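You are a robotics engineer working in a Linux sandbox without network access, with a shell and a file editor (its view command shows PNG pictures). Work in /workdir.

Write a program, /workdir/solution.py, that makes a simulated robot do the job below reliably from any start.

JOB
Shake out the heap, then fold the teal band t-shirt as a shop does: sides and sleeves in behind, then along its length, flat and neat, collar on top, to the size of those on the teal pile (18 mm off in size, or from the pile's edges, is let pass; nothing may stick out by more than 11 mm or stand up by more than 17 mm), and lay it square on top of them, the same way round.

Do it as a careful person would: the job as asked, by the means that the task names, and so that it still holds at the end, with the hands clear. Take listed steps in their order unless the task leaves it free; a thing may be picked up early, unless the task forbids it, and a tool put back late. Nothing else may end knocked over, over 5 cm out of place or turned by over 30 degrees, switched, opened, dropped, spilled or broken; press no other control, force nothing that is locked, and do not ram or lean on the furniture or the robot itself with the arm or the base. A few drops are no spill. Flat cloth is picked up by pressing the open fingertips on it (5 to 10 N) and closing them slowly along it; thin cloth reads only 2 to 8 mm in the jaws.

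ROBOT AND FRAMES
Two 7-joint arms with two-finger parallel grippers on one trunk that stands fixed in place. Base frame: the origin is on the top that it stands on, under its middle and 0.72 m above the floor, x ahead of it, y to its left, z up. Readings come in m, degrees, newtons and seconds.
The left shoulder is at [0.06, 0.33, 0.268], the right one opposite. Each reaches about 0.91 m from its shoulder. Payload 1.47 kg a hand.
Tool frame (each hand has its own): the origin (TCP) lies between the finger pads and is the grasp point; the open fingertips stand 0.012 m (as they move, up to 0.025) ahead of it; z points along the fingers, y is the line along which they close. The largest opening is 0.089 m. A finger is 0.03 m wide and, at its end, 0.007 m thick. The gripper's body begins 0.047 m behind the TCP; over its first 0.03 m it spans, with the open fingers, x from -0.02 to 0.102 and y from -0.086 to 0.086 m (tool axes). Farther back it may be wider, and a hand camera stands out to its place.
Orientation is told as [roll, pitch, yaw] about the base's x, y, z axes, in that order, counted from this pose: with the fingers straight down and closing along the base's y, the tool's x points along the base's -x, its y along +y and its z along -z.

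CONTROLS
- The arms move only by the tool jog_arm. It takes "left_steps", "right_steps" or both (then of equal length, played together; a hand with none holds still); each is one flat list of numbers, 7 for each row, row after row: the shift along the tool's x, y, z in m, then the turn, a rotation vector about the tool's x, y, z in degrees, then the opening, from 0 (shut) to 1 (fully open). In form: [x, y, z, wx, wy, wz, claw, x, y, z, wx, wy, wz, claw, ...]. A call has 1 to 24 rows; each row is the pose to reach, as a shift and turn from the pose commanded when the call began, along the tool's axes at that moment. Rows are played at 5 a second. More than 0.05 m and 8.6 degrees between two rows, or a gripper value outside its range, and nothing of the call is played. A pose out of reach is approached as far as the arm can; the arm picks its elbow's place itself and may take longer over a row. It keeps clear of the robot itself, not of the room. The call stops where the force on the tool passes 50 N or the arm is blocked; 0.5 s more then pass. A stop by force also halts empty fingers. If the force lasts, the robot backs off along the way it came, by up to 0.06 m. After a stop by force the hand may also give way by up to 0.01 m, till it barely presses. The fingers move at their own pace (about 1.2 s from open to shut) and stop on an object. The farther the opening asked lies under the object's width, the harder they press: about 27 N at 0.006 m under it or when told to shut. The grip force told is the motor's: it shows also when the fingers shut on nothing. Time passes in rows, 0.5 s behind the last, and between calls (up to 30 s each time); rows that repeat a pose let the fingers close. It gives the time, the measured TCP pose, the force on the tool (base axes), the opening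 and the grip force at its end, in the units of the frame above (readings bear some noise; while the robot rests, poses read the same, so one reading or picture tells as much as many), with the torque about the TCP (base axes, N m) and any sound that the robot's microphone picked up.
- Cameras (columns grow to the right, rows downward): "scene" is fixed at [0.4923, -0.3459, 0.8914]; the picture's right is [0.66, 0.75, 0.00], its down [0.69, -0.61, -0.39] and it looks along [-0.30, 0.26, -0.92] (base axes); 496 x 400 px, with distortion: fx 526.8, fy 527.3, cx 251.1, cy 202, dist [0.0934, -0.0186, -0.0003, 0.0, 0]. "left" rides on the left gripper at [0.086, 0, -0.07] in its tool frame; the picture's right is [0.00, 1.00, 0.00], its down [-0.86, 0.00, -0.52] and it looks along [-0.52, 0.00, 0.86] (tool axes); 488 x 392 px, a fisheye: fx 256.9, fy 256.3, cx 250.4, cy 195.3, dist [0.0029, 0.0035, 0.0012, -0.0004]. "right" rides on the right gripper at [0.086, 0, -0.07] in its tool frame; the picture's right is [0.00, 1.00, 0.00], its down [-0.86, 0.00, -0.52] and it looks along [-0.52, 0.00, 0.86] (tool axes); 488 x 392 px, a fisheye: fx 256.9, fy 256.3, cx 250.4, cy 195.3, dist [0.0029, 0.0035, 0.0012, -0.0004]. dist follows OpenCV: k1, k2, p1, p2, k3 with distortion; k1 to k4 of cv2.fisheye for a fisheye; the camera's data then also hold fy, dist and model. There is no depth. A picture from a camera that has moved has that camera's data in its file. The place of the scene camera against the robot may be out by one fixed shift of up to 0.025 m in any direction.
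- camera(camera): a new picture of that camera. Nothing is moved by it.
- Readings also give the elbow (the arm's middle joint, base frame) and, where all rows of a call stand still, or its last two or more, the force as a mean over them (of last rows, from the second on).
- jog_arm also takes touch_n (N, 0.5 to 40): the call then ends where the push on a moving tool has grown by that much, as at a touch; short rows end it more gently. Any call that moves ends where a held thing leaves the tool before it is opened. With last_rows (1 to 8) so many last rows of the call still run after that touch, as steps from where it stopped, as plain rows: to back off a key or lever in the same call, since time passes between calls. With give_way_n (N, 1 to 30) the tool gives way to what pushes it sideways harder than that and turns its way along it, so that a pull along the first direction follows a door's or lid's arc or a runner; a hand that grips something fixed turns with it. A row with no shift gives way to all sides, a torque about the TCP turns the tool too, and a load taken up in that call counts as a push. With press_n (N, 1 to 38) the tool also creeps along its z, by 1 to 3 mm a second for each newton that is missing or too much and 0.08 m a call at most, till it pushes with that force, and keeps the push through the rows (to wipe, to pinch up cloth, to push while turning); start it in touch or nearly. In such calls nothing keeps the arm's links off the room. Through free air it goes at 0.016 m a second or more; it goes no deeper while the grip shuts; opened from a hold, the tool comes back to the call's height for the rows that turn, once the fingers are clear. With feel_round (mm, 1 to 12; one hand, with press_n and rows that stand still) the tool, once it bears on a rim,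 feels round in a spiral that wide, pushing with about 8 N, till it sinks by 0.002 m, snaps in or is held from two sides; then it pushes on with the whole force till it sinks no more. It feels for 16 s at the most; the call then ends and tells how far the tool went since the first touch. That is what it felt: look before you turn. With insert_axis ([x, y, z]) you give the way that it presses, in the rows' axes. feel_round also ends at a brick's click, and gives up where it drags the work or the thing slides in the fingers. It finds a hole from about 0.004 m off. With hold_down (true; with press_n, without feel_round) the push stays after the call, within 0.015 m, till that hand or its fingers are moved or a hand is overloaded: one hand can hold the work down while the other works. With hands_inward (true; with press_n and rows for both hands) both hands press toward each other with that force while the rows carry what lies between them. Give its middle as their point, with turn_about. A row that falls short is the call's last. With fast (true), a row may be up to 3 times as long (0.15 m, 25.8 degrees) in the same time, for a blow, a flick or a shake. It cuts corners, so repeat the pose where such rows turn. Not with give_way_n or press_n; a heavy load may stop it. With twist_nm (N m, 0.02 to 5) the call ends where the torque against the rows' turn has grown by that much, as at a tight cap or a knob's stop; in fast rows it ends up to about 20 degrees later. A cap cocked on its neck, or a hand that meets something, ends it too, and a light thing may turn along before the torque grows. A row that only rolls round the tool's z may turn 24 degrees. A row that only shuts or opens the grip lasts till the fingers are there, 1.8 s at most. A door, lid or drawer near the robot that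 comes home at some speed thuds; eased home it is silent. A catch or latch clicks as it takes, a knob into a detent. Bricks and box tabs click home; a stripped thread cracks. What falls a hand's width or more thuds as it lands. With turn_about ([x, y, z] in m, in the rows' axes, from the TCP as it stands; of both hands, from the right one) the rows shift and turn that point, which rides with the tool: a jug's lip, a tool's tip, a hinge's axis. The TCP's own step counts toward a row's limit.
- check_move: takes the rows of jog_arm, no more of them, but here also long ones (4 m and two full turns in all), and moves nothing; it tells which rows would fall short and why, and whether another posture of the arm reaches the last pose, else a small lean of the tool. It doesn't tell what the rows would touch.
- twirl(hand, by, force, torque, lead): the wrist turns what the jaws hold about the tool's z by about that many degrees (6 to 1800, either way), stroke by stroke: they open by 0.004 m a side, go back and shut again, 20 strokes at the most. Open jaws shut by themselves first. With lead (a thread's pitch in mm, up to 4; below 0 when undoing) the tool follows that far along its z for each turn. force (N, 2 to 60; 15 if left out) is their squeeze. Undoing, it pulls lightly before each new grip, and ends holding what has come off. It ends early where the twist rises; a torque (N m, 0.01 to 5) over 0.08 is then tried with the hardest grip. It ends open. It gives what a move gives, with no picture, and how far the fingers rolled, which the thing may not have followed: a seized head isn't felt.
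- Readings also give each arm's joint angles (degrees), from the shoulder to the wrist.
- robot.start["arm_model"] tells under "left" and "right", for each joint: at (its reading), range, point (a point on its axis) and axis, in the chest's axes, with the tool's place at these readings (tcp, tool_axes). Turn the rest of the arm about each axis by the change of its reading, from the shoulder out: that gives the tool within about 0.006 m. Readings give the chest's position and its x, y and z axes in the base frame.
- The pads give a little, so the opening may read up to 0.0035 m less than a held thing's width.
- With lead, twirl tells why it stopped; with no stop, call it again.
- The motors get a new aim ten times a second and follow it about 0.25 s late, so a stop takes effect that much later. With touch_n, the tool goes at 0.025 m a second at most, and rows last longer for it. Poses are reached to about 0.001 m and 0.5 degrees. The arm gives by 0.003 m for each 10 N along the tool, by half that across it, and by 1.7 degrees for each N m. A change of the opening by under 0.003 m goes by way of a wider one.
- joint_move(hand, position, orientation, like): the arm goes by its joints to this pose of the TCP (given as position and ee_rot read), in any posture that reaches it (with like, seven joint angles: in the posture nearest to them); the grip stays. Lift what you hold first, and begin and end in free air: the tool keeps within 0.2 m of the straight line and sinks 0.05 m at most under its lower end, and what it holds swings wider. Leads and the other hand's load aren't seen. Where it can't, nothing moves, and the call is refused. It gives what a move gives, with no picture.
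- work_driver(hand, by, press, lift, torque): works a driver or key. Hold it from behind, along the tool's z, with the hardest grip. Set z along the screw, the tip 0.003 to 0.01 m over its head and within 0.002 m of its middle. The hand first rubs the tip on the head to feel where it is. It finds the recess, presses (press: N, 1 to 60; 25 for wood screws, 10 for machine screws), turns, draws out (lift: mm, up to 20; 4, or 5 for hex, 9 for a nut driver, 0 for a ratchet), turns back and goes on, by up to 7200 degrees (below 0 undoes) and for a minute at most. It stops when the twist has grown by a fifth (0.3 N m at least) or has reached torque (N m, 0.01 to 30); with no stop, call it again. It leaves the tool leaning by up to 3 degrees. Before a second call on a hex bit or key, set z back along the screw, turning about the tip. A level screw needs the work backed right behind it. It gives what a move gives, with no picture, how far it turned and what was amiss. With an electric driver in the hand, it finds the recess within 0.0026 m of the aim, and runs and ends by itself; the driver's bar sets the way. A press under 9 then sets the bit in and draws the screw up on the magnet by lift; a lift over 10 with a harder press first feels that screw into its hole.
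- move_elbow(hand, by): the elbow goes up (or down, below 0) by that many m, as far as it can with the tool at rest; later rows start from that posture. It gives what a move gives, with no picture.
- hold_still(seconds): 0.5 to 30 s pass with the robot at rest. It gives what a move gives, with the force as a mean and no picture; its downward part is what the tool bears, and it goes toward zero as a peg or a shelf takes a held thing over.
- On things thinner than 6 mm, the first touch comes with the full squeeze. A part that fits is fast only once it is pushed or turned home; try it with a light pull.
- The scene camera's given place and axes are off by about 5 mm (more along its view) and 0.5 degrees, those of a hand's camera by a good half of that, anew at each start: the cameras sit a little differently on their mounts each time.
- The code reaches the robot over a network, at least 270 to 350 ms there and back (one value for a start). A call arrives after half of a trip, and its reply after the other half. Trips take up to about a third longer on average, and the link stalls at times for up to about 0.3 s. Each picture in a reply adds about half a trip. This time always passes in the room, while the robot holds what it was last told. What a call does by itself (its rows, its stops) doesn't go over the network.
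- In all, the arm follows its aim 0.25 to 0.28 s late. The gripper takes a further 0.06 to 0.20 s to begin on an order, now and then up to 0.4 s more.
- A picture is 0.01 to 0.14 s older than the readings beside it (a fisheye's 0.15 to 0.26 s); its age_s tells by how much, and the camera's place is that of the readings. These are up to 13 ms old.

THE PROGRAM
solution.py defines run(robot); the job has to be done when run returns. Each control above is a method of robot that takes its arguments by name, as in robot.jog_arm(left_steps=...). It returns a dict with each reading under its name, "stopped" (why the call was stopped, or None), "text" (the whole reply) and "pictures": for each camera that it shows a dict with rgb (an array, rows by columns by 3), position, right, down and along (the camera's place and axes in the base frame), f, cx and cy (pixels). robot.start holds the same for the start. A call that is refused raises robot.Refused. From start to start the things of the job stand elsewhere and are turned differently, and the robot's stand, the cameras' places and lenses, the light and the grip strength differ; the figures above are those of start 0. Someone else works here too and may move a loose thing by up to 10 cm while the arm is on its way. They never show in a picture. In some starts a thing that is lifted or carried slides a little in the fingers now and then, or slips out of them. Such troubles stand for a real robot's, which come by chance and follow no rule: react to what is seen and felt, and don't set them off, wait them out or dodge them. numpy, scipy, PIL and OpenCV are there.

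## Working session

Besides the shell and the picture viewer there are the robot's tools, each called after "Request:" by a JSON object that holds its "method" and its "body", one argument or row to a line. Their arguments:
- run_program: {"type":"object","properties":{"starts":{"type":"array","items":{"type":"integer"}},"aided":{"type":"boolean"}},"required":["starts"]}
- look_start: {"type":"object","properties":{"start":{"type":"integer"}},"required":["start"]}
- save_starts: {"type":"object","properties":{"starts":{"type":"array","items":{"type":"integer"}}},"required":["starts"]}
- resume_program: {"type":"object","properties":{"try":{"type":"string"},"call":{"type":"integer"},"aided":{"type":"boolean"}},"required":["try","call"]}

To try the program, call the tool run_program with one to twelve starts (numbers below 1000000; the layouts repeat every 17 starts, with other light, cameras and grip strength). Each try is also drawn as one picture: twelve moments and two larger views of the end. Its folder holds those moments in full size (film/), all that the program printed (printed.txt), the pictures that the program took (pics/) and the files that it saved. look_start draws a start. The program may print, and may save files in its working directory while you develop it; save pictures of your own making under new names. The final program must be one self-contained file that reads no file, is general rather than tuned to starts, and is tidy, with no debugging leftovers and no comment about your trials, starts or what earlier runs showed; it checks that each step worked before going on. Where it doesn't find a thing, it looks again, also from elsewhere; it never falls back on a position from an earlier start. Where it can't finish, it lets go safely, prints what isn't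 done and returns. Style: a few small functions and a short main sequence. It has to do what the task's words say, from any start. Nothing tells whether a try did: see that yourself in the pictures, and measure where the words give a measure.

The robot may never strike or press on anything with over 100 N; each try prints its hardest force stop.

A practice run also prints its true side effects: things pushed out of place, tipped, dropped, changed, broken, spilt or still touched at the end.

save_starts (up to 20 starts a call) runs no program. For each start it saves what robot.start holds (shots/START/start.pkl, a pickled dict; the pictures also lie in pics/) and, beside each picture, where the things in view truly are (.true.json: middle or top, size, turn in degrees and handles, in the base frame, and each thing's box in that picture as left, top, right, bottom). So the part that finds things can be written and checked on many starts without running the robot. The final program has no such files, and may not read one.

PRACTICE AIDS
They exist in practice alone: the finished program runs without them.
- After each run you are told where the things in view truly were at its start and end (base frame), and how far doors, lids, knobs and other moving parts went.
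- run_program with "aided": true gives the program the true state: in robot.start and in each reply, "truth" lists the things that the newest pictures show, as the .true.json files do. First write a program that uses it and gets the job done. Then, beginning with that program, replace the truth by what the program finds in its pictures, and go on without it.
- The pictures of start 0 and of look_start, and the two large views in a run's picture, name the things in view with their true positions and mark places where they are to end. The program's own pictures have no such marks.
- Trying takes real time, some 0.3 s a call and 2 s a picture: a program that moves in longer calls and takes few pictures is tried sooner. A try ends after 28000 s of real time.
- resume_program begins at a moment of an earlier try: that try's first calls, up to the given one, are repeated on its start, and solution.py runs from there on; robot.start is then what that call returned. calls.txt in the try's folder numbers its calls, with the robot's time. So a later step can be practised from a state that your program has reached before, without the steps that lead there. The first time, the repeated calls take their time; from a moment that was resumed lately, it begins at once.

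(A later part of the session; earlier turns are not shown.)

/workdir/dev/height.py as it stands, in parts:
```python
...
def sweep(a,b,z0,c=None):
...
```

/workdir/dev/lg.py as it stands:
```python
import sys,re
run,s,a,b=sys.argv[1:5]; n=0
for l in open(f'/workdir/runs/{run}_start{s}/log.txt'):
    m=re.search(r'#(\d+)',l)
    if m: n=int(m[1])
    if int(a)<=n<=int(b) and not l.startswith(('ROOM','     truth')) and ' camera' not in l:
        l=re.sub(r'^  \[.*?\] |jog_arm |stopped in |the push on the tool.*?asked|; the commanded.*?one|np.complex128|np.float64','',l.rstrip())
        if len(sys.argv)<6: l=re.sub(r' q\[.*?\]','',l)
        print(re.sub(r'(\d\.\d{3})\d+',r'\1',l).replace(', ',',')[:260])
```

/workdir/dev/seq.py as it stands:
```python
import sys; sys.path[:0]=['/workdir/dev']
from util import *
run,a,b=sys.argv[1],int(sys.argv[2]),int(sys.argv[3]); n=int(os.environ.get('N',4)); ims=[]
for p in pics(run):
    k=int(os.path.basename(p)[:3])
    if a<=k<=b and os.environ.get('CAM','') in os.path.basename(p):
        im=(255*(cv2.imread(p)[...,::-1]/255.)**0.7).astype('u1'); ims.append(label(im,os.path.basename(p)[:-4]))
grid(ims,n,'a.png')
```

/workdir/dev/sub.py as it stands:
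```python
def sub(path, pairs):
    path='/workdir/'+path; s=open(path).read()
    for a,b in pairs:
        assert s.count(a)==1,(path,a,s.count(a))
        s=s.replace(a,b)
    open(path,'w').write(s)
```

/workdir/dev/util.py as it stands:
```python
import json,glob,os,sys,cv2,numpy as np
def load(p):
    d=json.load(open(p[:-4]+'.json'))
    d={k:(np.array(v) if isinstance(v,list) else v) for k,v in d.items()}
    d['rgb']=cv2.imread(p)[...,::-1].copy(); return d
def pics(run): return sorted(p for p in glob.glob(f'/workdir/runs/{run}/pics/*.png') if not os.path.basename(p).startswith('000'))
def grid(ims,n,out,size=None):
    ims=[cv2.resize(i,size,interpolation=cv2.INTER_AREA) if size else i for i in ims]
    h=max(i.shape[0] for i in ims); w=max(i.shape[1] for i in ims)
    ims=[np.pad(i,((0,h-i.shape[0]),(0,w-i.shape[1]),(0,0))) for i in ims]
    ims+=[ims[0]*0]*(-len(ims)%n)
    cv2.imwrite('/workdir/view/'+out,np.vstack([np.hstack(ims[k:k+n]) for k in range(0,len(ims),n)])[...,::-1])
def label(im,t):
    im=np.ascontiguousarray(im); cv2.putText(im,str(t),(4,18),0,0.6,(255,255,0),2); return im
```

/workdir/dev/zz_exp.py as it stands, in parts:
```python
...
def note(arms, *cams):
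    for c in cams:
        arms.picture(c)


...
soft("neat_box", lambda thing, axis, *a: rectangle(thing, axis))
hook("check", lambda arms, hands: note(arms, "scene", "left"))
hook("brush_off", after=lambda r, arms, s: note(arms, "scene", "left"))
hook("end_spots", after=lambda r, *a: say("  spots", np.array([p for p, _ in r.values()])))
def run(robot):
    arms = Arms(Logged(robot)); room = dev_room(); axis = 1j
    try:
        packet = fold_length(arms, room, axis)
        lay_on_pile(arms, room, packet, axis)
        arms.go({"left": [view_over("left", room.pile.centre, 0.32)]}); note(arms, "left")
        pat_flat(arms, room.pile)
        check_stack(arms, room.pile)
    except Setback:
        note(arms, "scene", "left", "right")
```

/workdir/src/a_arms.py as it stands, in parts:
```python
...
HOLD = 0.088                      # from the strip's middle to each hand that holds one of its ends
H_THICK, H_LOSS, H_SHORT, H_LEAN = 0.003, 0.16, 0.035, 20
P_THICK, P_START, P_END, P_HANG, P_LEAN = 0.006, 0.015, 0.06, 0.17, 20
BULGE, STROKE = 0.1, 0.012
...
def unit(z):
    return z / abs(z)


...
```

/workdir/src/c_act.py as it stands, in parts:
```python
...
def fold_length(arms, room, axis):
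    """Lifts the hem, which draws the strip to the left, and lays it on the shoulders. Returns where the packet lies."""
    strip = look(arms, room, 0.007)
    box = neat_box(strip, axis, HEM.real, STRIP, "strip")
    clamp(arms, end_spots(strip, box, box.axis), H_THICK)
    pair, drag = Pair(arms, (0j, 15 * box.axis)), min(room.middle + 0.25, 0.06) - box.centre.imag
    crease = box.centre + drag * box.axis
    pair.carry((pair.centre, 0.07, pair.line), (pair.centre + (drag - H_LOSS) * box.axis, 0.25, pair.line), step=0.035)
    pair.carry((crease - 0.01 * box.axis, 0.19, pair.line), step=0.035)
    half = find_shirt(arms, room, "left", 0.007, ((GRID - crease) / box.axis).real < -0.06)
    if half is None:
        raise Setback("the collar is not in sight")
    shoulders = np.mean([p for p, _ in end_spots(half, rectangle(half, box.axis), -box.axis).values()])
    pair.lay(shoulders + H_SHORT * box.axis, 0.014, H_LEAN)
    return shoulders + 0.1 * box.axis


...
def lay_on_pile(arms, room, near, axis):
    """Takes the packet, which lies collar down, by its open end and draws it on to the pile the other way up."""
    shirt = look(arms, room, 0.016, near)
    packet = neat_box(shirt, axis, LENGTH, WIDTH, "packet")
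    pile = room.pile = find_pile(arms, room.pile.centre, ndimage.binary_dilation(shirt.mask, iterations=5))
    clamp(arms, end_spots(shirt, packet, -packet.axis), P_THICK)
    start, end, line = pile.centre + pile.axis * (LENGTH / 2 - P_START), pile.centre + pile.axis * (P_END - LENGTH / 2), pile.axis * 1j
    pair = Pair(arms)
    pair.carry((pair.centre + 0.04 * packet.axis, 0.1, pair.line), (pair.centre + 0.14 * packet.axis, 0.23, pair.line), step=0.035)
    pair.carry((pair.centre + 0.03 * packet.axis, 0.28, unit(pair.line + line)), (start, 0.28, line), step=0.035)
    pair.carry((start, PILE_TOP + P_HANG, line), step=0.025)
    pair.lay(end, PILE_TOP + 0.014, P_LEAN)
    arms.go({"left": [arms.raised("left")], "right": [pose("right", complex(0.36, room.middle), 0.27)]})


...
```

View /workdir/view/a.png

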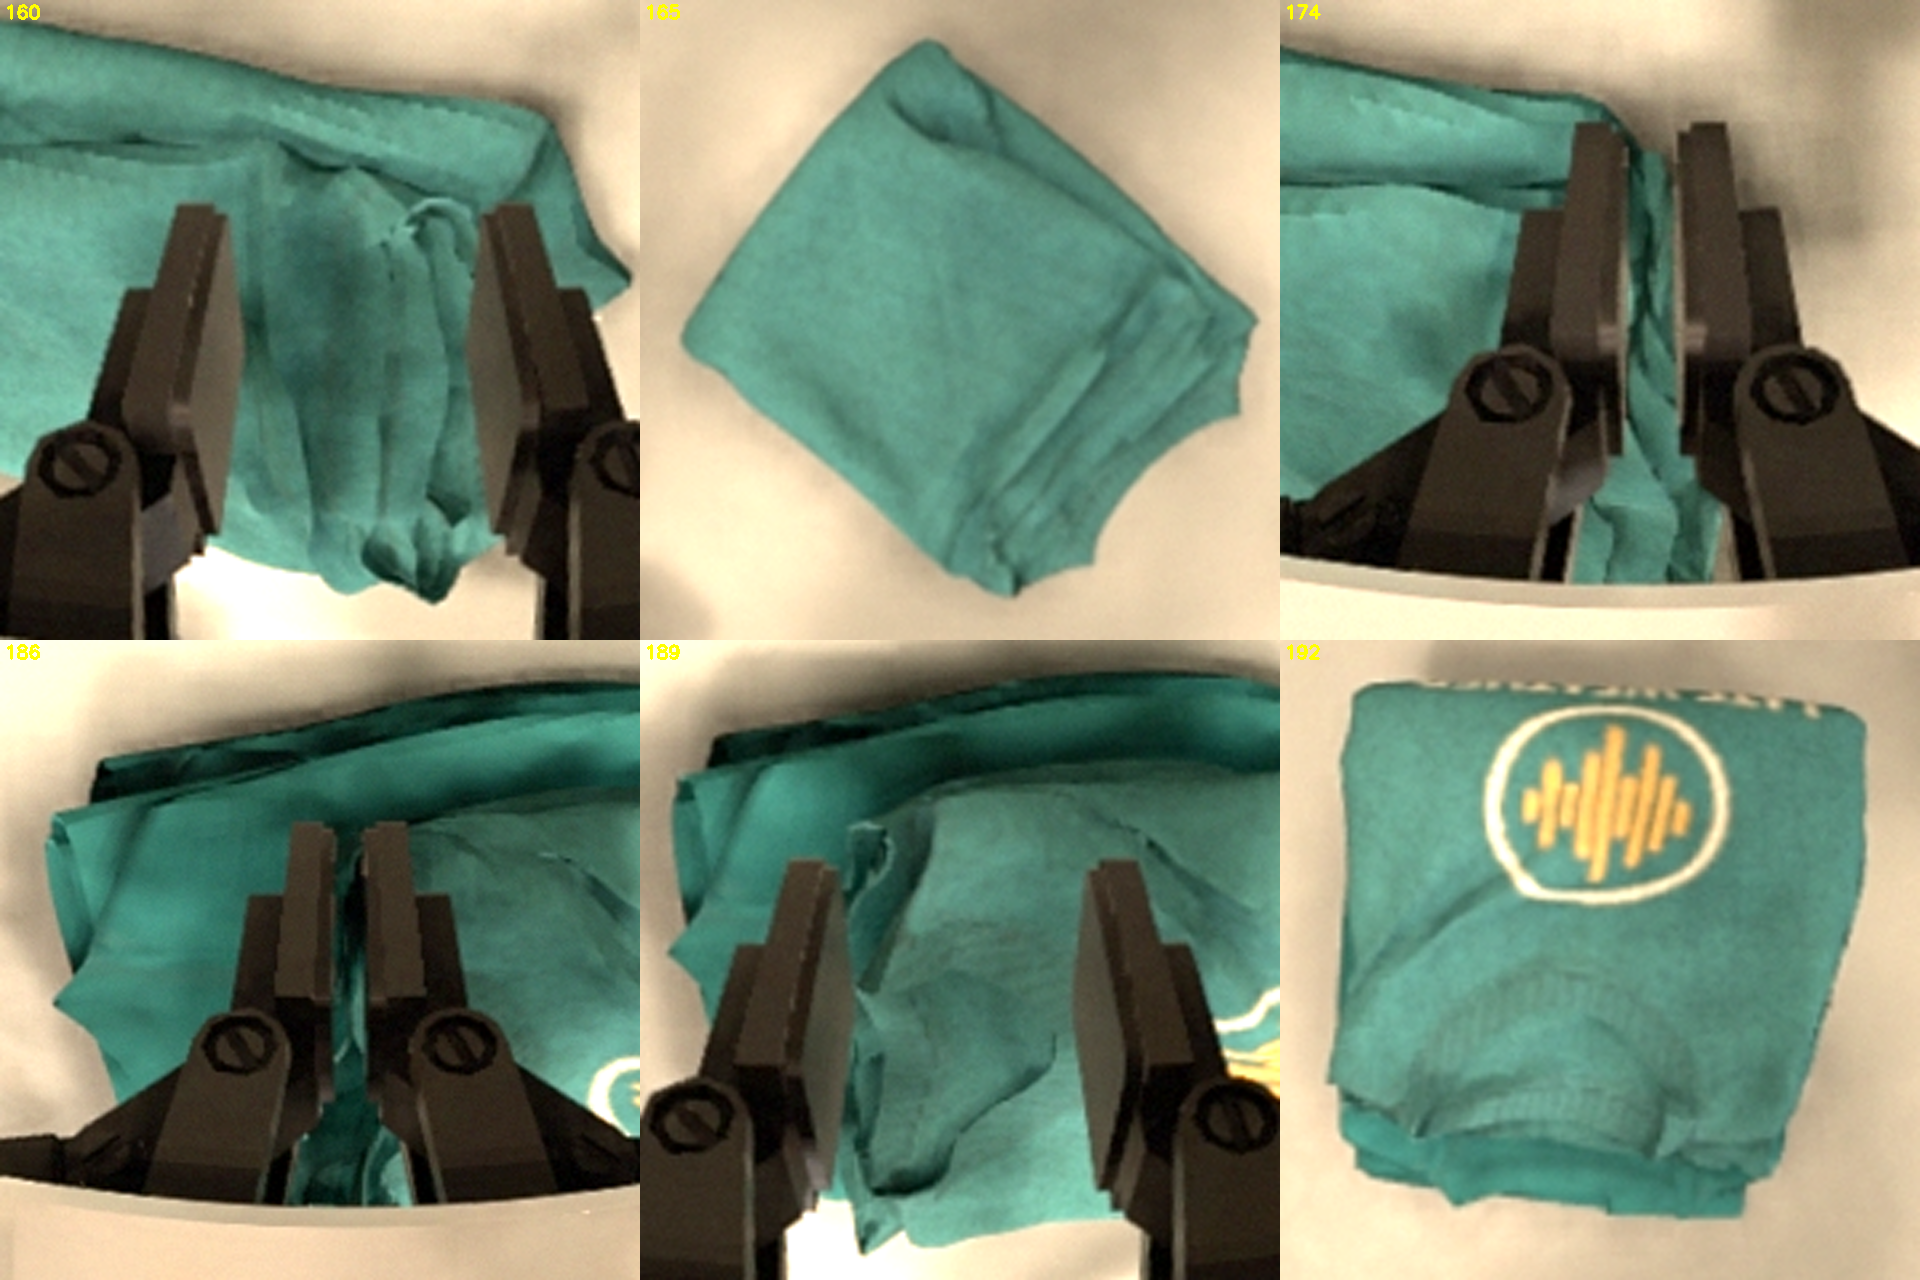

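```bash
cd /workdir; grep "truth" runs/027_start58/log.txt | cut -c1-330 | awk 'NR==1||NR==13||NR==14||NR>=24'; cat dev/stk.py | head -30; cat dev/height.py | head -30
```

```text
     truth {'centre': [0.33, -0.127, 0.007], 'corners': [[0.266, -0.345, 0.018], [0.454, -0.323, 0.005], [0.385, 0.138, 0.005], [0.194, 0.116, 0.011]], 'top_z': 0.03, 'own_corners': [[0.251, 0.12, 0.008], [0.323, 0.118, 0.019], [0.303, -0.251, 0.019], [0.402, -0.242, 0.006]], 'lies_open': 0.52, 'neck': [0.364, -0.343, 0.002]}
     truth {'centre': [0.31, -0.047, 0.012], 'corners': [[0.225, -0.171, 0.006], [0.424, -0.149, 0.007], [0.395, 0.064, 0.019], [0.2, 0.039, 0.014]], 'top_z': 0.047, 'own_corners': [[0.28, -0.162, 0.019], [0.353, -0.15, 0.005], [0.269, -0.082, 0.015], [0.369, -0.072, 0.005]], 'lies_open': 0.27, 'neck': [0.329, -0.171, 0.002]}
     truth {'centre': [0.31, -0.047, 0.012], 'corners': [[0.225, -0.171, 0.006], [0.424, -0.149, 0.007], [0.395, 0.064, 0.019], [0.2, 0.039, 0.014]], 'top_z': 0.047, 'own_corners': [[0.28, -0.162, 0.019], [0.353, -0.15, 0.005], [0.269, -0.082, 0.015], [0.369, -0.072, 0.005]], 'lies_open': 0.27, 'neck': [0.329, -0.171, 0.002]}
     truth {'centre': [0.487, 0.279, 0.061], 'corners': [[0.547, 0.168, 0.065], [0.576, 0.365, 0.073], [0.417, 0.393, 0.058], [0.383, 0.203, 0.043]], 'top_z': 0.097, 'own_corners': [[0.381, 0.266, 0.061], [0.396, 0.334, 0.066], [0.465, 0.241, 0.048], [0.502, 0.321, 0.08]], 'lies_open': 0.21, 'neck': [0.411, 0.311, 0.065]}
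     truth {'centre': [0.488, 0.279, 0.061], 'corners': [[0.548, 0.167, 0.073], [0.579, 0.364, 0.072], [0.402, 0.392, 0.05], [0.357, 0.213, 0.054]], 'top_z': 0.097, 'own_corners': [[0.374, 0.268, 0.049], [0.387, 0.336, 0.054], [0.466, 0.241, 0.048], [0.504, 0.32, 0.081]], 'lies_open': 0.23, 'neck': [0.393, 0.313, 0.051]}
     truth {'centre': [0.488, 0.279, 0.061], 'corners': [[0.548, 0.167, 0.073], [0.579, 0.364, 0.072], [0.402, 0.392, 0.05], [0.357, 0.213, 0.054]], 'top_z': 0.097, 'own_corners': [[0.374, 0.268, 0.049], [0.387, 0.336, 0.054], [0.466, 0.241, 0.048], [0.504, 0.32, 0.081]], 'lies_open': 0.23, 'neck': [0.393, 0.313, 0.051]}
     truth {'centre': [0.488, 0.279, 0.061], 'corners': [[0.548, 0.167, 0.073], [0.579, 0.364, 0.072], [0.402, 0.392, 0.05], [0.357, 0.213, 0.054]], 'top_z': 0.097, 'own_corners': [[0.374, 0.268, 0.049], [0.387, 0.336, 0.054], [0.466, 0.241, 0.048], [0.504, 0.32, 0.081]], 'lies_open': 0.23, 'neck': [0.393, 0.313, 0.051]}
     truth {'centre': [0.488, 0.279, 0.056], 'corners': [[0.554, 0.166, 0.052], [0.583, 0.363, 0.06], [0.403, 0.396, 0.043], [0.357, 0.21, 0.051]], 'top_z': 0.084, 'own_corners': [[0.373, 0.268, 0.048], [0.387, 0.336, 0.053], [0.464, 0.24, 0.049], [0.504, 0.322, 0.07]], 'lies_open': 0.24, 'neck': [0.39, 0.311, 0.051]}
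     truth {'centre': [0.488, 0.279, 0.056], 'corners': [[0.554, 0.166, 0.052], [0.583, 0.363, 0.06], [0.403, 0.396, 0.043], [0.357, 0.21, 0.051]], 'top_z': 0.084, 'own_corners': [[0.373, 0.268, 0.048], [0.387, 0.336, 0.053], [0.464, 0.24, 0.049], [0.504, 0.322, 0.07]], 'lies_open': 0.24, 'neck': [0.39, 0.311, 0.051]}
     truth {'centre': [0.488, 0.279, 0.056], 'corners': [[0.554, 0.166, 0.052], [0.583, 0.363, 0.06], [0.403, 0.396, 0.043], [0.357, 0.21, 0.051]], 'top_z': 0.084, 'own_corners': [[0.373, 0.268, 0.048], [0.387, 0.336, 0.053], [0.464, 0.24, 0.049], [0.504, 0.322, 0.07]], 'lies_open': 0.24, 'neck': [0.39, 0.311, 0.051]}
     truth {'centre': [0.488, 0.279, 0.056], 'corners': [[0.554, 0.166, 0.052], [0.583, 0.363, 0.06], [0.403, 0.396, 0.043], [0.357, 0.21, 0.051]], 'top_z': 0.084, 'own_corners': [[0.373, 0.268, 0.048], [0.387, 0.336, 0.053], [0.464, 0.24, 0.049], [0.504, 0.322, 0.07]], 'lies_open': 0.24, 'neck': [0.39, 0.311, 0.051]}
     truth {'centre': [0.488, 0.279, 0.056], 'corners': [[0.554, 0.166, 0.052], [0.583, 0.363, 0.06], [0.403, 0.396, 0.043], [0.357, 0.21, 0.051]], 'top_z': 0.084, 'own_corners': [[0.373, 0.268, 0.048], [0.387, 0.336, 0.053], [0.464, 0.24, 0.049], [0.504, 0.322, 0.07]], 'lies_open': 0.24, 'neck': [0.39, 0.311, 0.051]}
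import sys; sys.path[:0]=['/workdir/dev','/workdir']
from util import *
import solution as S
from types import SimpleNamespace as NS
def px(z): c=(S.CORNER-z)/S.CELL; return np.array([c.imag,c.real]).T
ims=[]
for run,c,yaw in (('022_start34',.367+.267j,93),('022_start43',.54+.341j,106),('022_start47',.541+.345j,107)):
    ps=[load(p) for p in pics(run)[-2:]]; it=iter(ps)
    pile=NS(centre=c,axis=np.exp(1j*np.radians(yaw-90)),length=S.LENGTH,width=S.WIDTH)
    arms=NS(go=lambda *a:None,raised=lambda h:(),picture=lambda h:next(it))
    print([p['position'] for p in ps])
    try: S.check_stack(arms,pile)
    except S.Setback as e: pass
    gs=[S.greenness(p,S.PILE_TOP+0.014) for p in ps]; g=np.fmin(*gs); near=S.beyond(pile,S.GRID)<0.1
    sh=S.cloth(g,near&~S.ndimage.binary_opening(g>0.68),True); st=S.cloth(g,near,True)
    x,y=px(c).astype(int)
    for im in [S.from_above(p,S.PILE_TOP+0.014) for p in ps]+[cv2.applyColorMap((np.nan_to_num(g).clip(0,1)*255).astype('u1'),cv2.COLORMAP_JET)[...,::-1]]:
        im=cv2.resize(im[y-90:y+90,x-90:x+90],None,fx=3,fy=3,interpolation=cv2.INTER_CUBIC)
        for t,col in ((sh,(255,0,0)),(st,(255,255,255))): cv2.polylines(im,[((px(t.edge)-[x-90,y-90]+.33)*3).astype('i4')],1,col,1)
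        ims.append(im)
grid(ims,3,'a.png')
import sys; sys.path[:0]=['/workdir/dev','/workdir']
from util import *
from scipy import ndimage as N
def ortho(pic,G,z):
    rays=np.dstack([G.real,G.imag,np.full(G.shape,z)])-pic['position']
    x,y,d=(rays@pic[a] for a in('right','down','along')); r=np.hypot(x,y)+1e-12; t=np.arctan2(r,d)
    k=t*np.polyval([*pic['dist'][3::-1],1],t*t)/r
    return cv2.remap(pic['rgb'],(x*k*pic['f']+pic['cx']).astype('f4'),(y*k*pic['fy']+pic['cy']).astype('f4'),cv2.INTER_CUBIC)
def sweep(a,b,z0,c=None):
    if c is None:
        p=(a['position']+b['position'])/2; c=complex(p[0],p[1]); c-=0.03*(c-.06-.33j*np.sign(c.imag))/abs(c-.06-.33j*np.sign(c.imag))
    G=c+0.17+0.17j-0.001*(np.arange(340)[:,None]+1j*np.arange(340))
    zs=np.arange(z0-0.01,z0+0.056,0.001); cost=[]; ims=[]
    for z in zs:
        o=[ortho(p,G,z) for p in(a,b)]; ims.append(o[0])
        u,v=[np.log(i.astype('f4').sum(2)+10) for i in o]
        u,v=[cv2.GaussianBlur(i,(0,0),1.0)-cv2.GaussianBlur(i,(0,0),5) for i in(u,v)]
        B=lambda i:cv2.GaussianBlur(i,(0,0),4)
        cost.append(cv2.GaussianBlur(B(u*v)/np.sqrt(B(u*u)*B(v*v)+1e-12),(0,0),2.5))
    k=np.argmax(cost,0); h=N.median_filter(zs[k]-z0,5); im=ims[28]
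    teal=(im[...,1].astype(int)>im[...,0]*1.25); teal=N.binary_erosion(N.binary_fill_holes(N.binary_closing(teal,iterations=3)),iterations=6)
    col=cv2.applyColorMap(np.clip(h/0.04*255,0,255).astype('u1'),cv2.COLORMAP_JET)[...,::-1].copy(); col[~teal]=0
    pc=np.percentile(h[teal],[10,50,90,99])*1000
    label(col,'%.0f %.0f %.0f %.0f'%tuple(pc))
    return (255*np.clip(im/200.,0,1)**.75).astype('u1'),col
if __name__=='__main__':
    ims=[]
    for run in sys.argv[2:]:
        a,b=[load(p) for p in pics(run)[-2:]]; i,c=sweep(a,b,float(sys.argv[1])); ims+=[label(i,run),c]
    grid(ims,min(len(ims),6),'a.png',(330,330) if len(ims)>4 else (480,480))
```

```bash
cd /workdir; python - <<'EOF'
import sys; sys.path.insert(0,'/workdir/dev')
from sub import sub
sub('src/a_arms.py',[("0.003, 0.16, 0.035, 20","0.003, 0.16, 0.018, 20"),("0.006, 0.015, 0.06, 0.17, 20","0.006, 0.003, 0.025, 0.195, 20")])
sub('src/c_act.py',[("    crease = box.centre + drag * box.axis\n","    crease, pair.half = box.centre + drag * box.axis, pair.half + 0.004\n"),
("0.28, unit(pair.line + line)), (start, 0.28, line)","0.295, unit(pair.line + line)), (start, 0.295, line)")])
sub('dev/zz_exp.py',[('note(arms, "scene", "left"))\nhook("brush_off", after=lambda r, arms, s: note(arms, "scene", "left"))','note(arms, "left"))\nhook("brush_off", after=lambda r, arms, s: note(arms, "left"))'),('        note(arms, "scene", "left", "right")','        pass')])
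EOF
export OMP_NUM_THREADS=1 OPENBLAS_NUM_THREADS=1; sh dev/build.sh; cat dev/zz_exp.py >> solution.py; EXP=1 python dev/dry.py 7 | tail -20
```

```text
STRIP beyond 0.0034 fill 1.000 call 2 t 2
  !! arms close call 3 row 2 0.044 [0.46 0.09 0.09] [0.29 0.09 0.09]
  !! arms close call 4 row 0 0.042 [0.46 0.11 0.02] [0.29 0.11 0.02]
PACKET beyond 0.0000 fill 0.990 call 10 t 19
PAT call 20 t 45
STACK beyond 0.0003 fill 1.013 call 24 t 60
DONE call 24 t 60
time 59.80000000000001
```

Request:
{"method": "resume_program", "body": {
  "try": "023_start58",
  "call": 102,
  "aided": true
}}

```text
start 58: the program ran to its end; ended at 415 s after 50 calls; force stops 0; side effects: none; picture: runs/028_start58/film.png
truly, at the start (base frame, m): teal band t-shirt middle [0.576, -0.214, 0.035], its own corners (two of the hem, then the upper outer ends) [[0.497, -0.199, 0.002], [0.575, -0.191, 0.001], [0.579, -0.314, 0.001], [0.526, -0.134, 0.003]], the middle of its top edge [0.661, -0.279, 0.002], 17% lying open; folded teal t-shirt middle [0.455, 0.291, 0.031], turned 80.0 degrees; folded teal t-shirt middle [0.457, 0.294, 0.01], turned 78.0 degrees
truly, at the end (base frame, m): teal band t-shirt middle [0.473, 0.219, 0.039], its own corners (two of the hem, then the upper outer ends) [[0.323, 0.267, 0.059], [0.407, 0.387, 0.058], [0.445, 0.157, 0.019], [0.547, 0.155, 0.012]], the middle of its top edge [0.493, 0.064, 0.002], 39% lying open; folded teal t-shirt middle [0.455, 0.291, 0.031], turned 80.0 degrees; folded teal t-shirt middle [0.457, 0.294, 0.01], turned 78.0 degrees
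```

```bash
cd /workdir; python dev/lg.py 028 58 0 99 | grep -v "^$" | grep -v joint_move; grep "truth" runs/028_start58/log.txt | sed -E "s/.*'top_z': ([0-9.]+).*/\1/" | tr '\n' ' '; python dev/seq.py 028_start58 140 299
```

```text
t=313.5 #1 5   L [0.333,0.127,0.295] F[-1.0,0.0,-0.6] w89.0 R [0.280,-0.264,0.294] F[0.8,0.1,-0.4] w88.8
t=321.0 #4 1   L [0.296,0.329,0.424] F[-0.8,0.6,0.0] w89.0 R [0.365,-0.172,0.503] F[-0.4,-0.5,0.5] w88.8
STRIP {'centre': (0.326-0.111j),'axis': (-0.130+0.991j),'length': 0.480,'width': 0.198} beyond 0.005 fill 0.983 False [198,200,198,197,196,195,191]
  spots [(0.378+0.138j),(0.203+0.118j)]
t=329.1 #8 6   L [0.379,0.130,0.024] F[0.4,-0.4,1.7] w53.9 R [0.205,0.111,0.025] F[-0.1,-0.2,2.6] w53.8
t=333.4 #9 10   L [0.380,0.128,0.027] F[-0.6,0.3,7.5] w5.9 R [0.206,0.110,0.027] F[-0.2,-0.2,5.6] w3.9
t=336.7 #11 10   L [0.383,0.137,0.274] F[0.6,-0.8,0.2] w5.7 R [0.200,0.110,0.272] F[-1.2,-0.1,0.2] w3.1
t=339.5 #13 3   L [0.396,0.060,0.214] F[-1.2,0.2,-1.1] w5.7 R [0.213,0.032,0.213] F[1.1,0.2,1.1] w3.1
  spots [(0.413-0.154j),(0.238-0.172j)]
t=344.0 #16 12   L [0.417,-0.143,0.039] F[-1.3,0.0,1.8] w5.0 R [0.235,-0.160,0.038] F[1.3,-0.3,0.9] w3.7
t=347.1 #18 5   L [0.437,-0.152,0.097] F[0.3,0.5,0.3] w35.1 R [0.216,-0.175,0.097] F[0.1,-0.4,-0.2] w35.7
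t=350.3 #20 5   L [0.436,-0.145,0.295] F[-0.5,-0.9,-0.7] w35.1 R [0.212,-0.170,0.294] F[-0.6,0.0,0.1] w35.7
t=358.2 #23 1   L [0.295,0.33,0.423] F[0.4,0.2,-0.1] w88.3 R [0.288,-0.090,0.354] F[0.6,-0.7,-0.2] w88.8
PACKET {'centre': (0.316-0.061j),'axis': (-0.069+0.997j),'length': 0.235,'width': 0.207} beyond 0.001 fill 0.994 False [206,209,208,208,206,206,204]
t=360.5 #25 3   L [0.419,0.293,0.423] F[0.5,1.0,-0.2] w88.3
  pile {'centre': (0.460+0.291j),'axis': (0.986-0.165j),'length': 0.239,'width': 0.21,'print': (0.013-0.003j)}
  spots [(0.411-0.168j),(0.236-0.182j)]
t=368.2 #29 6   L [0.410,-0.161,0.027] F[0.9,0.4,3.6] w54.0 R [0.238,-0.171,0.028] F[-1.1,1.0,6.5] w54.3
t=372.5 #30 10   L [0.411,-0.164,0.029] F[0.0,0.4,5.0] w4.1 R [0.241,-0.171,0.031] F[0.9,1.6,11.3] w4.5
t=376.0 #32 10   L [0.400,-0.016,0.254] F[0.4,-0.3,-0.3] w3.6 R [0.227,-0.028,0.255] F[-0.5,0.1,-0.8] w4.5
t=382.0 #34 19   L [0.591,0.356,0.318] F[-0.7,-1.1,0.1] w3.6 R [0.556,0.180,0.318] F[-0.3,0.0,-0.8] w4.5
t=384.2 #36 3   L [0.589,0.356,0.260] F[0.7,-0.2,-0.5] w3.6 R [0.557,0.182,0.260] F[0.0,0.5,-0.5] w4.5
t=388.1 #38 12   L [0.373,0.393,0.078] F[-0.6,-0.5,0.4] w4.0 R [0.343,0.222,0.078] F[0.3,0.0,0.1] w4.5
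t=391.1 #40 5   L [0.364,0.415,0.139] F[0.6,-0.6,-0.3] w36.2 R [0.328,0.204,0.139] F[0.8,-0.3,0.3] w35.4
t=394.9 #42 8   L [0.373,0.415,0.294] F[-0.1,0.1,-0.2] w36.2 R [0.361,-0.108,0.294] F[-1.0,0.2,-0.7] w35.4
t=398.1 #43 11   L [0.425,0.295,0.344] F[0.0,0.1,-0.7] w88.2
PAT
t=404.3 #45 24   L [0.499,0.285,0.121] F[-0.7,0.4,0.6] w39.5
t=409.5 #46 22   L [0.418,0.227,0.119] F[0.3,0.9,-0.3] w39.5
t=412.0 #47 8   L [0.436,0.357,0.343] F[-0.2,-0.2,0.2] w88.7
t=414.4 #49 4   L [0.414,0.231,0.344] F[0.5,1.0,0.0] w88.7
STACK {'centre': (0.458+0.240j),'axis': (0.991-0.130j),'length': 0.270,'width': 0.290} beyond 0.003 fill 0.850 (-0.079+0.085j) [209,247,281,292,288,278,203]
SETBACK the shirt on the pile is not neat
SETBACK the shirt on the pile does not show its front as the pile does
0.03 0.034 0.282 0.22 0.22 0.046 0.045 0.045 0.045 0.043 0.26 0.327 0.268 0.092 0.092 0.092 0.082 0.082 
```

View /workdir/view/a.png

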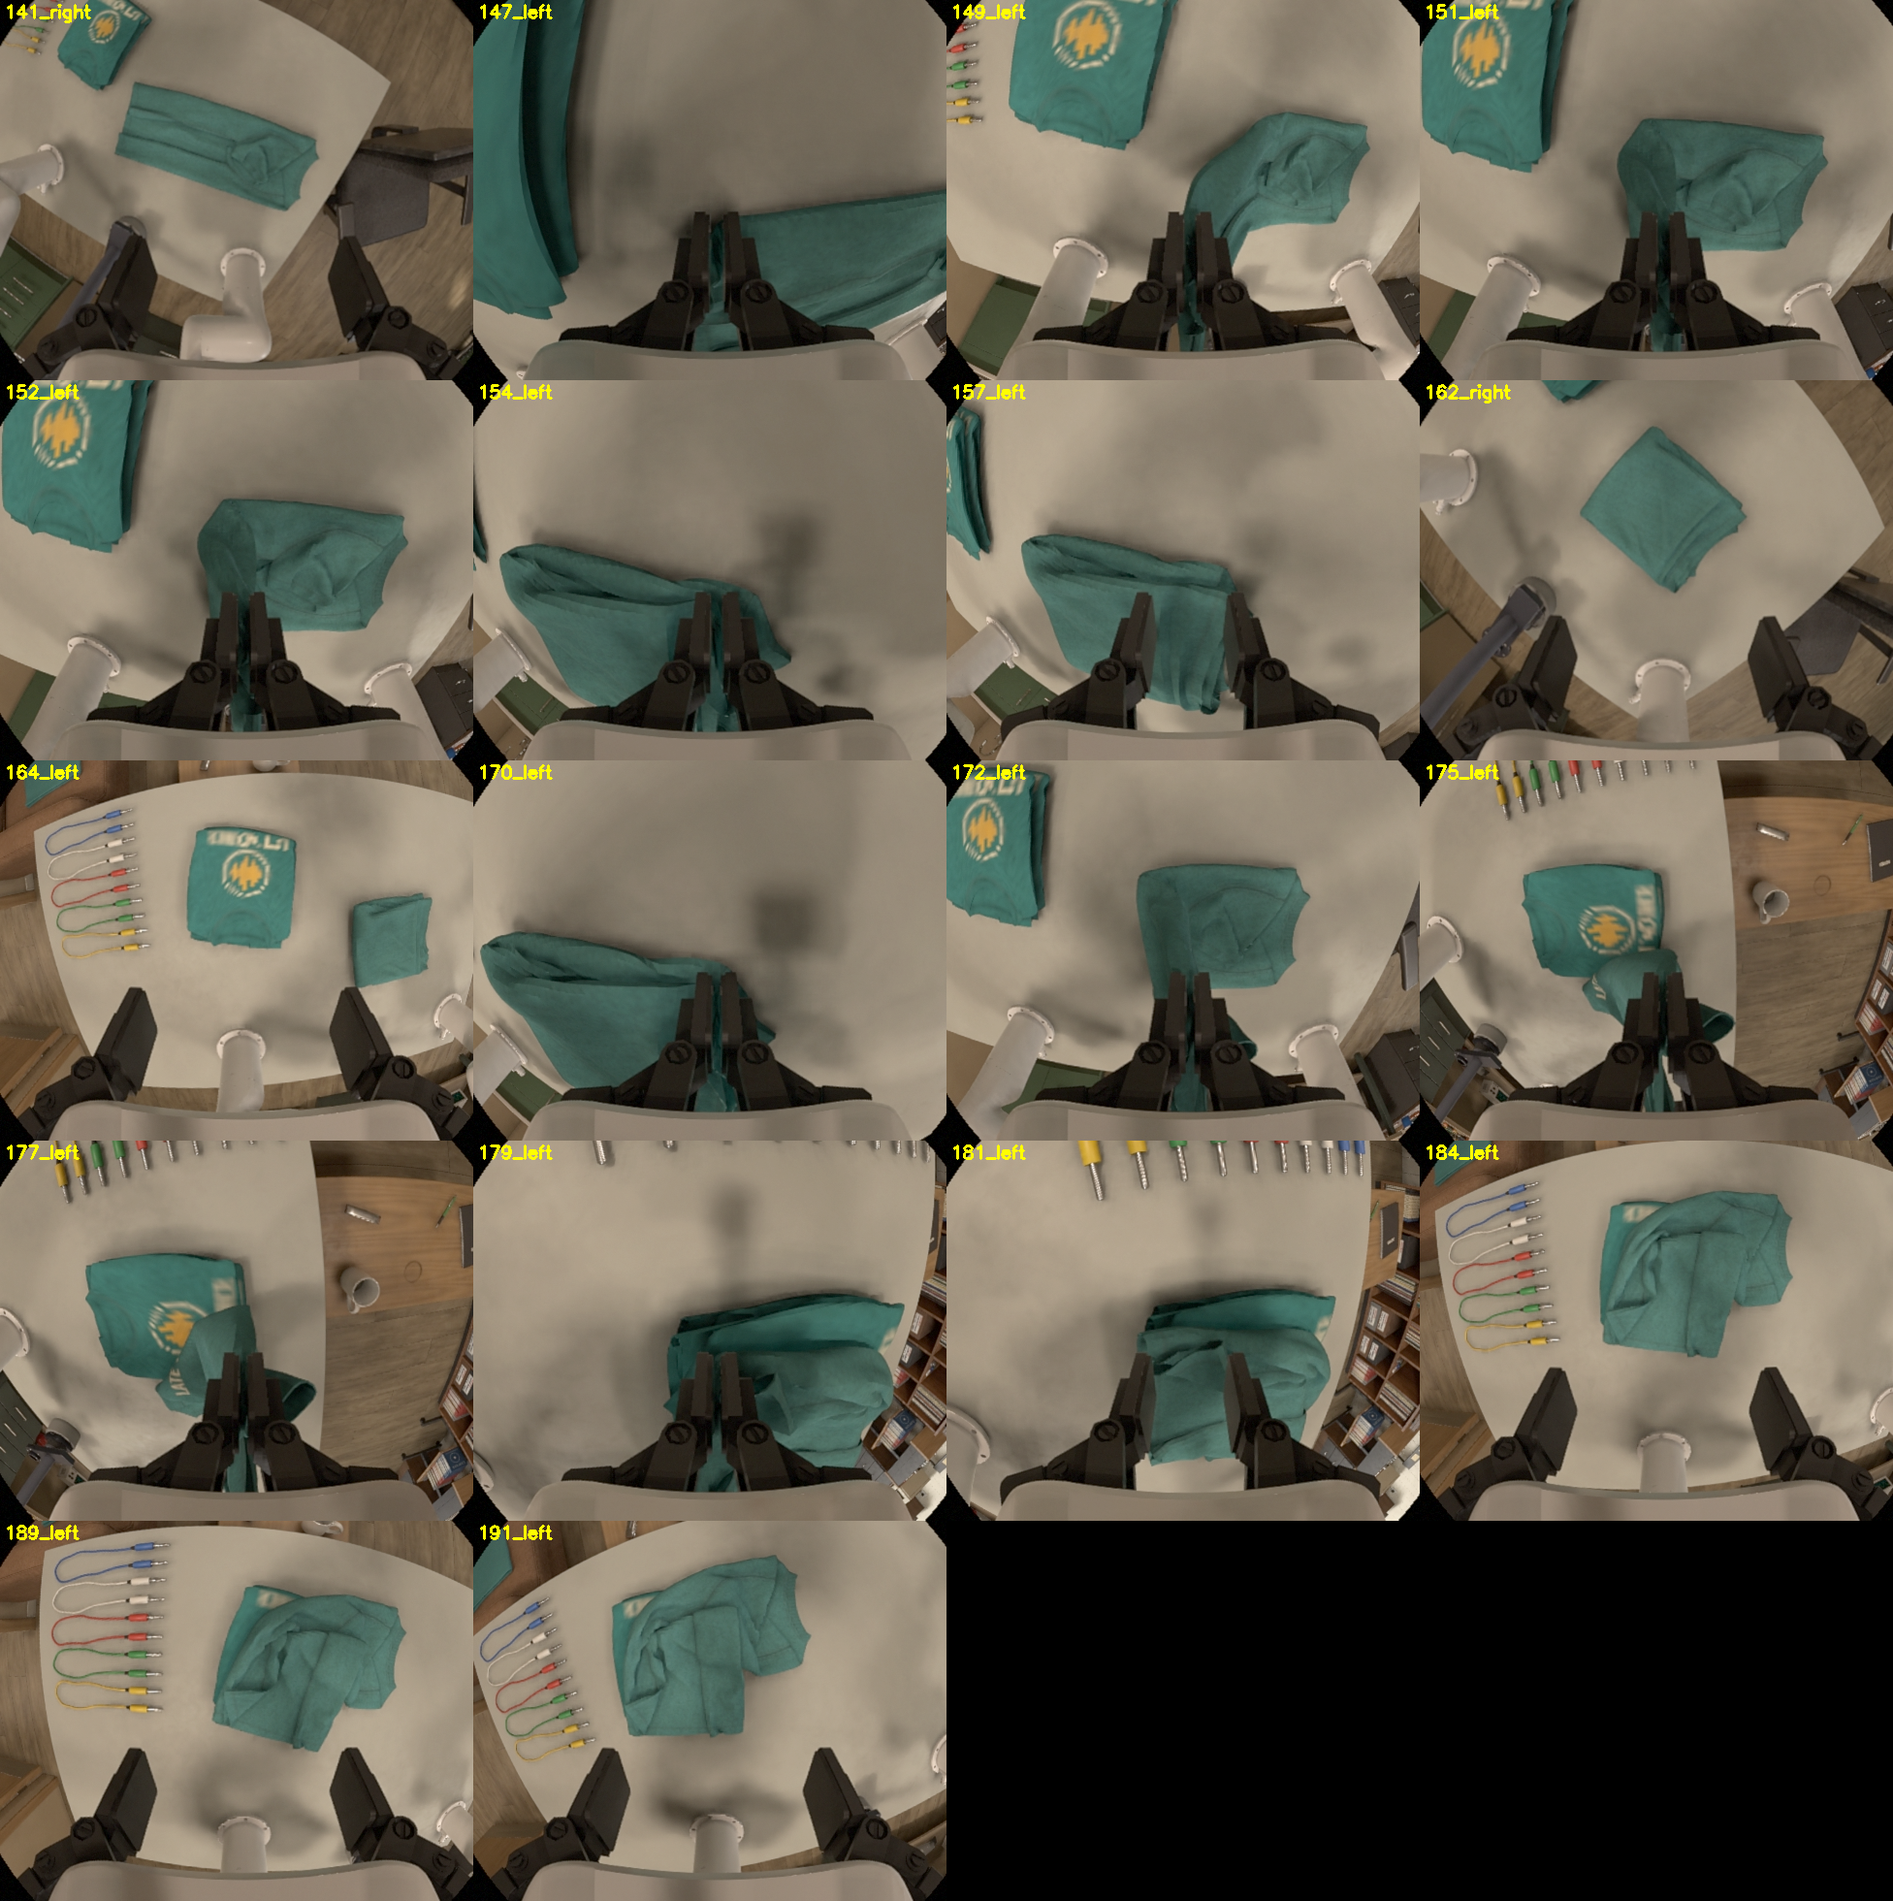

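```bash
cd /workdir; python - <<'EOF'
import sys; sys.path[:0]=['/workdir/dev','/workdir']
from height import *
ps=pics('027_start58'); a,b=[load(p) for p in ps if os.path.basename(p)[:3] in('197','199')]
i,c=sweep(a,b,0.041); ims=[i,c]
for run in ('022_start34','022_start43'):
    a,b=[load(p) for p in pics(run)[-2:]]; ims+=sweep(a,b,0.041)
grid(ims,4,'a.png',(480,480))
EOF
for r in 022_start34 022_start43 022_start47 023_start57 023_start53; do grep truth runs/$r/log.txt | sed -E "s/.*'top_z': ([0-9.]+).*/\1/" | tail -6 | tr '\n' ' '; echo; done; python - <<'EOF'
import json,glob
for f in sorted(glob.glob('/workdir/shots/0/pics/*.true.json'))[:1]:
    print(json.dumps(json.load(open(f)))[:2500])
EOF
```

```text
0.116 0.077 0.077 0.077 0.073 0.073 
0.121 0.083 0.083 0.083 0.076 0.076 
0.124 0.078 0.078 0.078 0.077 0.077 
0.031 0.032 0.048 0.048 0.085 0.085 
0.029 0.038 0.039 0.039 0.077 0.077 
{"time_s": 0.0, "things": [{"name": "teal band t-shirt", "centre": [0.406, -0.232, 0.035], "corners": [[0.379, -0.332, 0.006], [0.509, -0.294, 0.007], [0.443, -0.146, 0.01], [0.297, -0.165, 0.004]], "top_z": 0.128, "own_corners": [[0.325, -0.228, 0.002], [0.401, -0.209, 0.001], [0.423, -0.33, 0.001], [0.344, -0.16, 0.003]], "lies_open": 0.17, "neck": [0.498, -0.283, 0.002], "box": [37, 2, 175, 156]}, {"name": "folded teal t-shirt", "centre": [0.367, 0.267, 0.031], "size": [0.215, 0.244, 0.021], "yaw": 93.0, "tilt": 0, "foot_top_z": [0.021, 0.041], "box": [346, -29, 505, 152]}, {"name": "folded teal t-shirt", "centre": [0.368, 0.262, 0.01], "size": [0.215, 0.244, 0.021], "yaw": 91.0, "tilt": 0, "foot_top_z": [-0.002, 0.022], "box": [341, -16, 433, 141]}]}
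```

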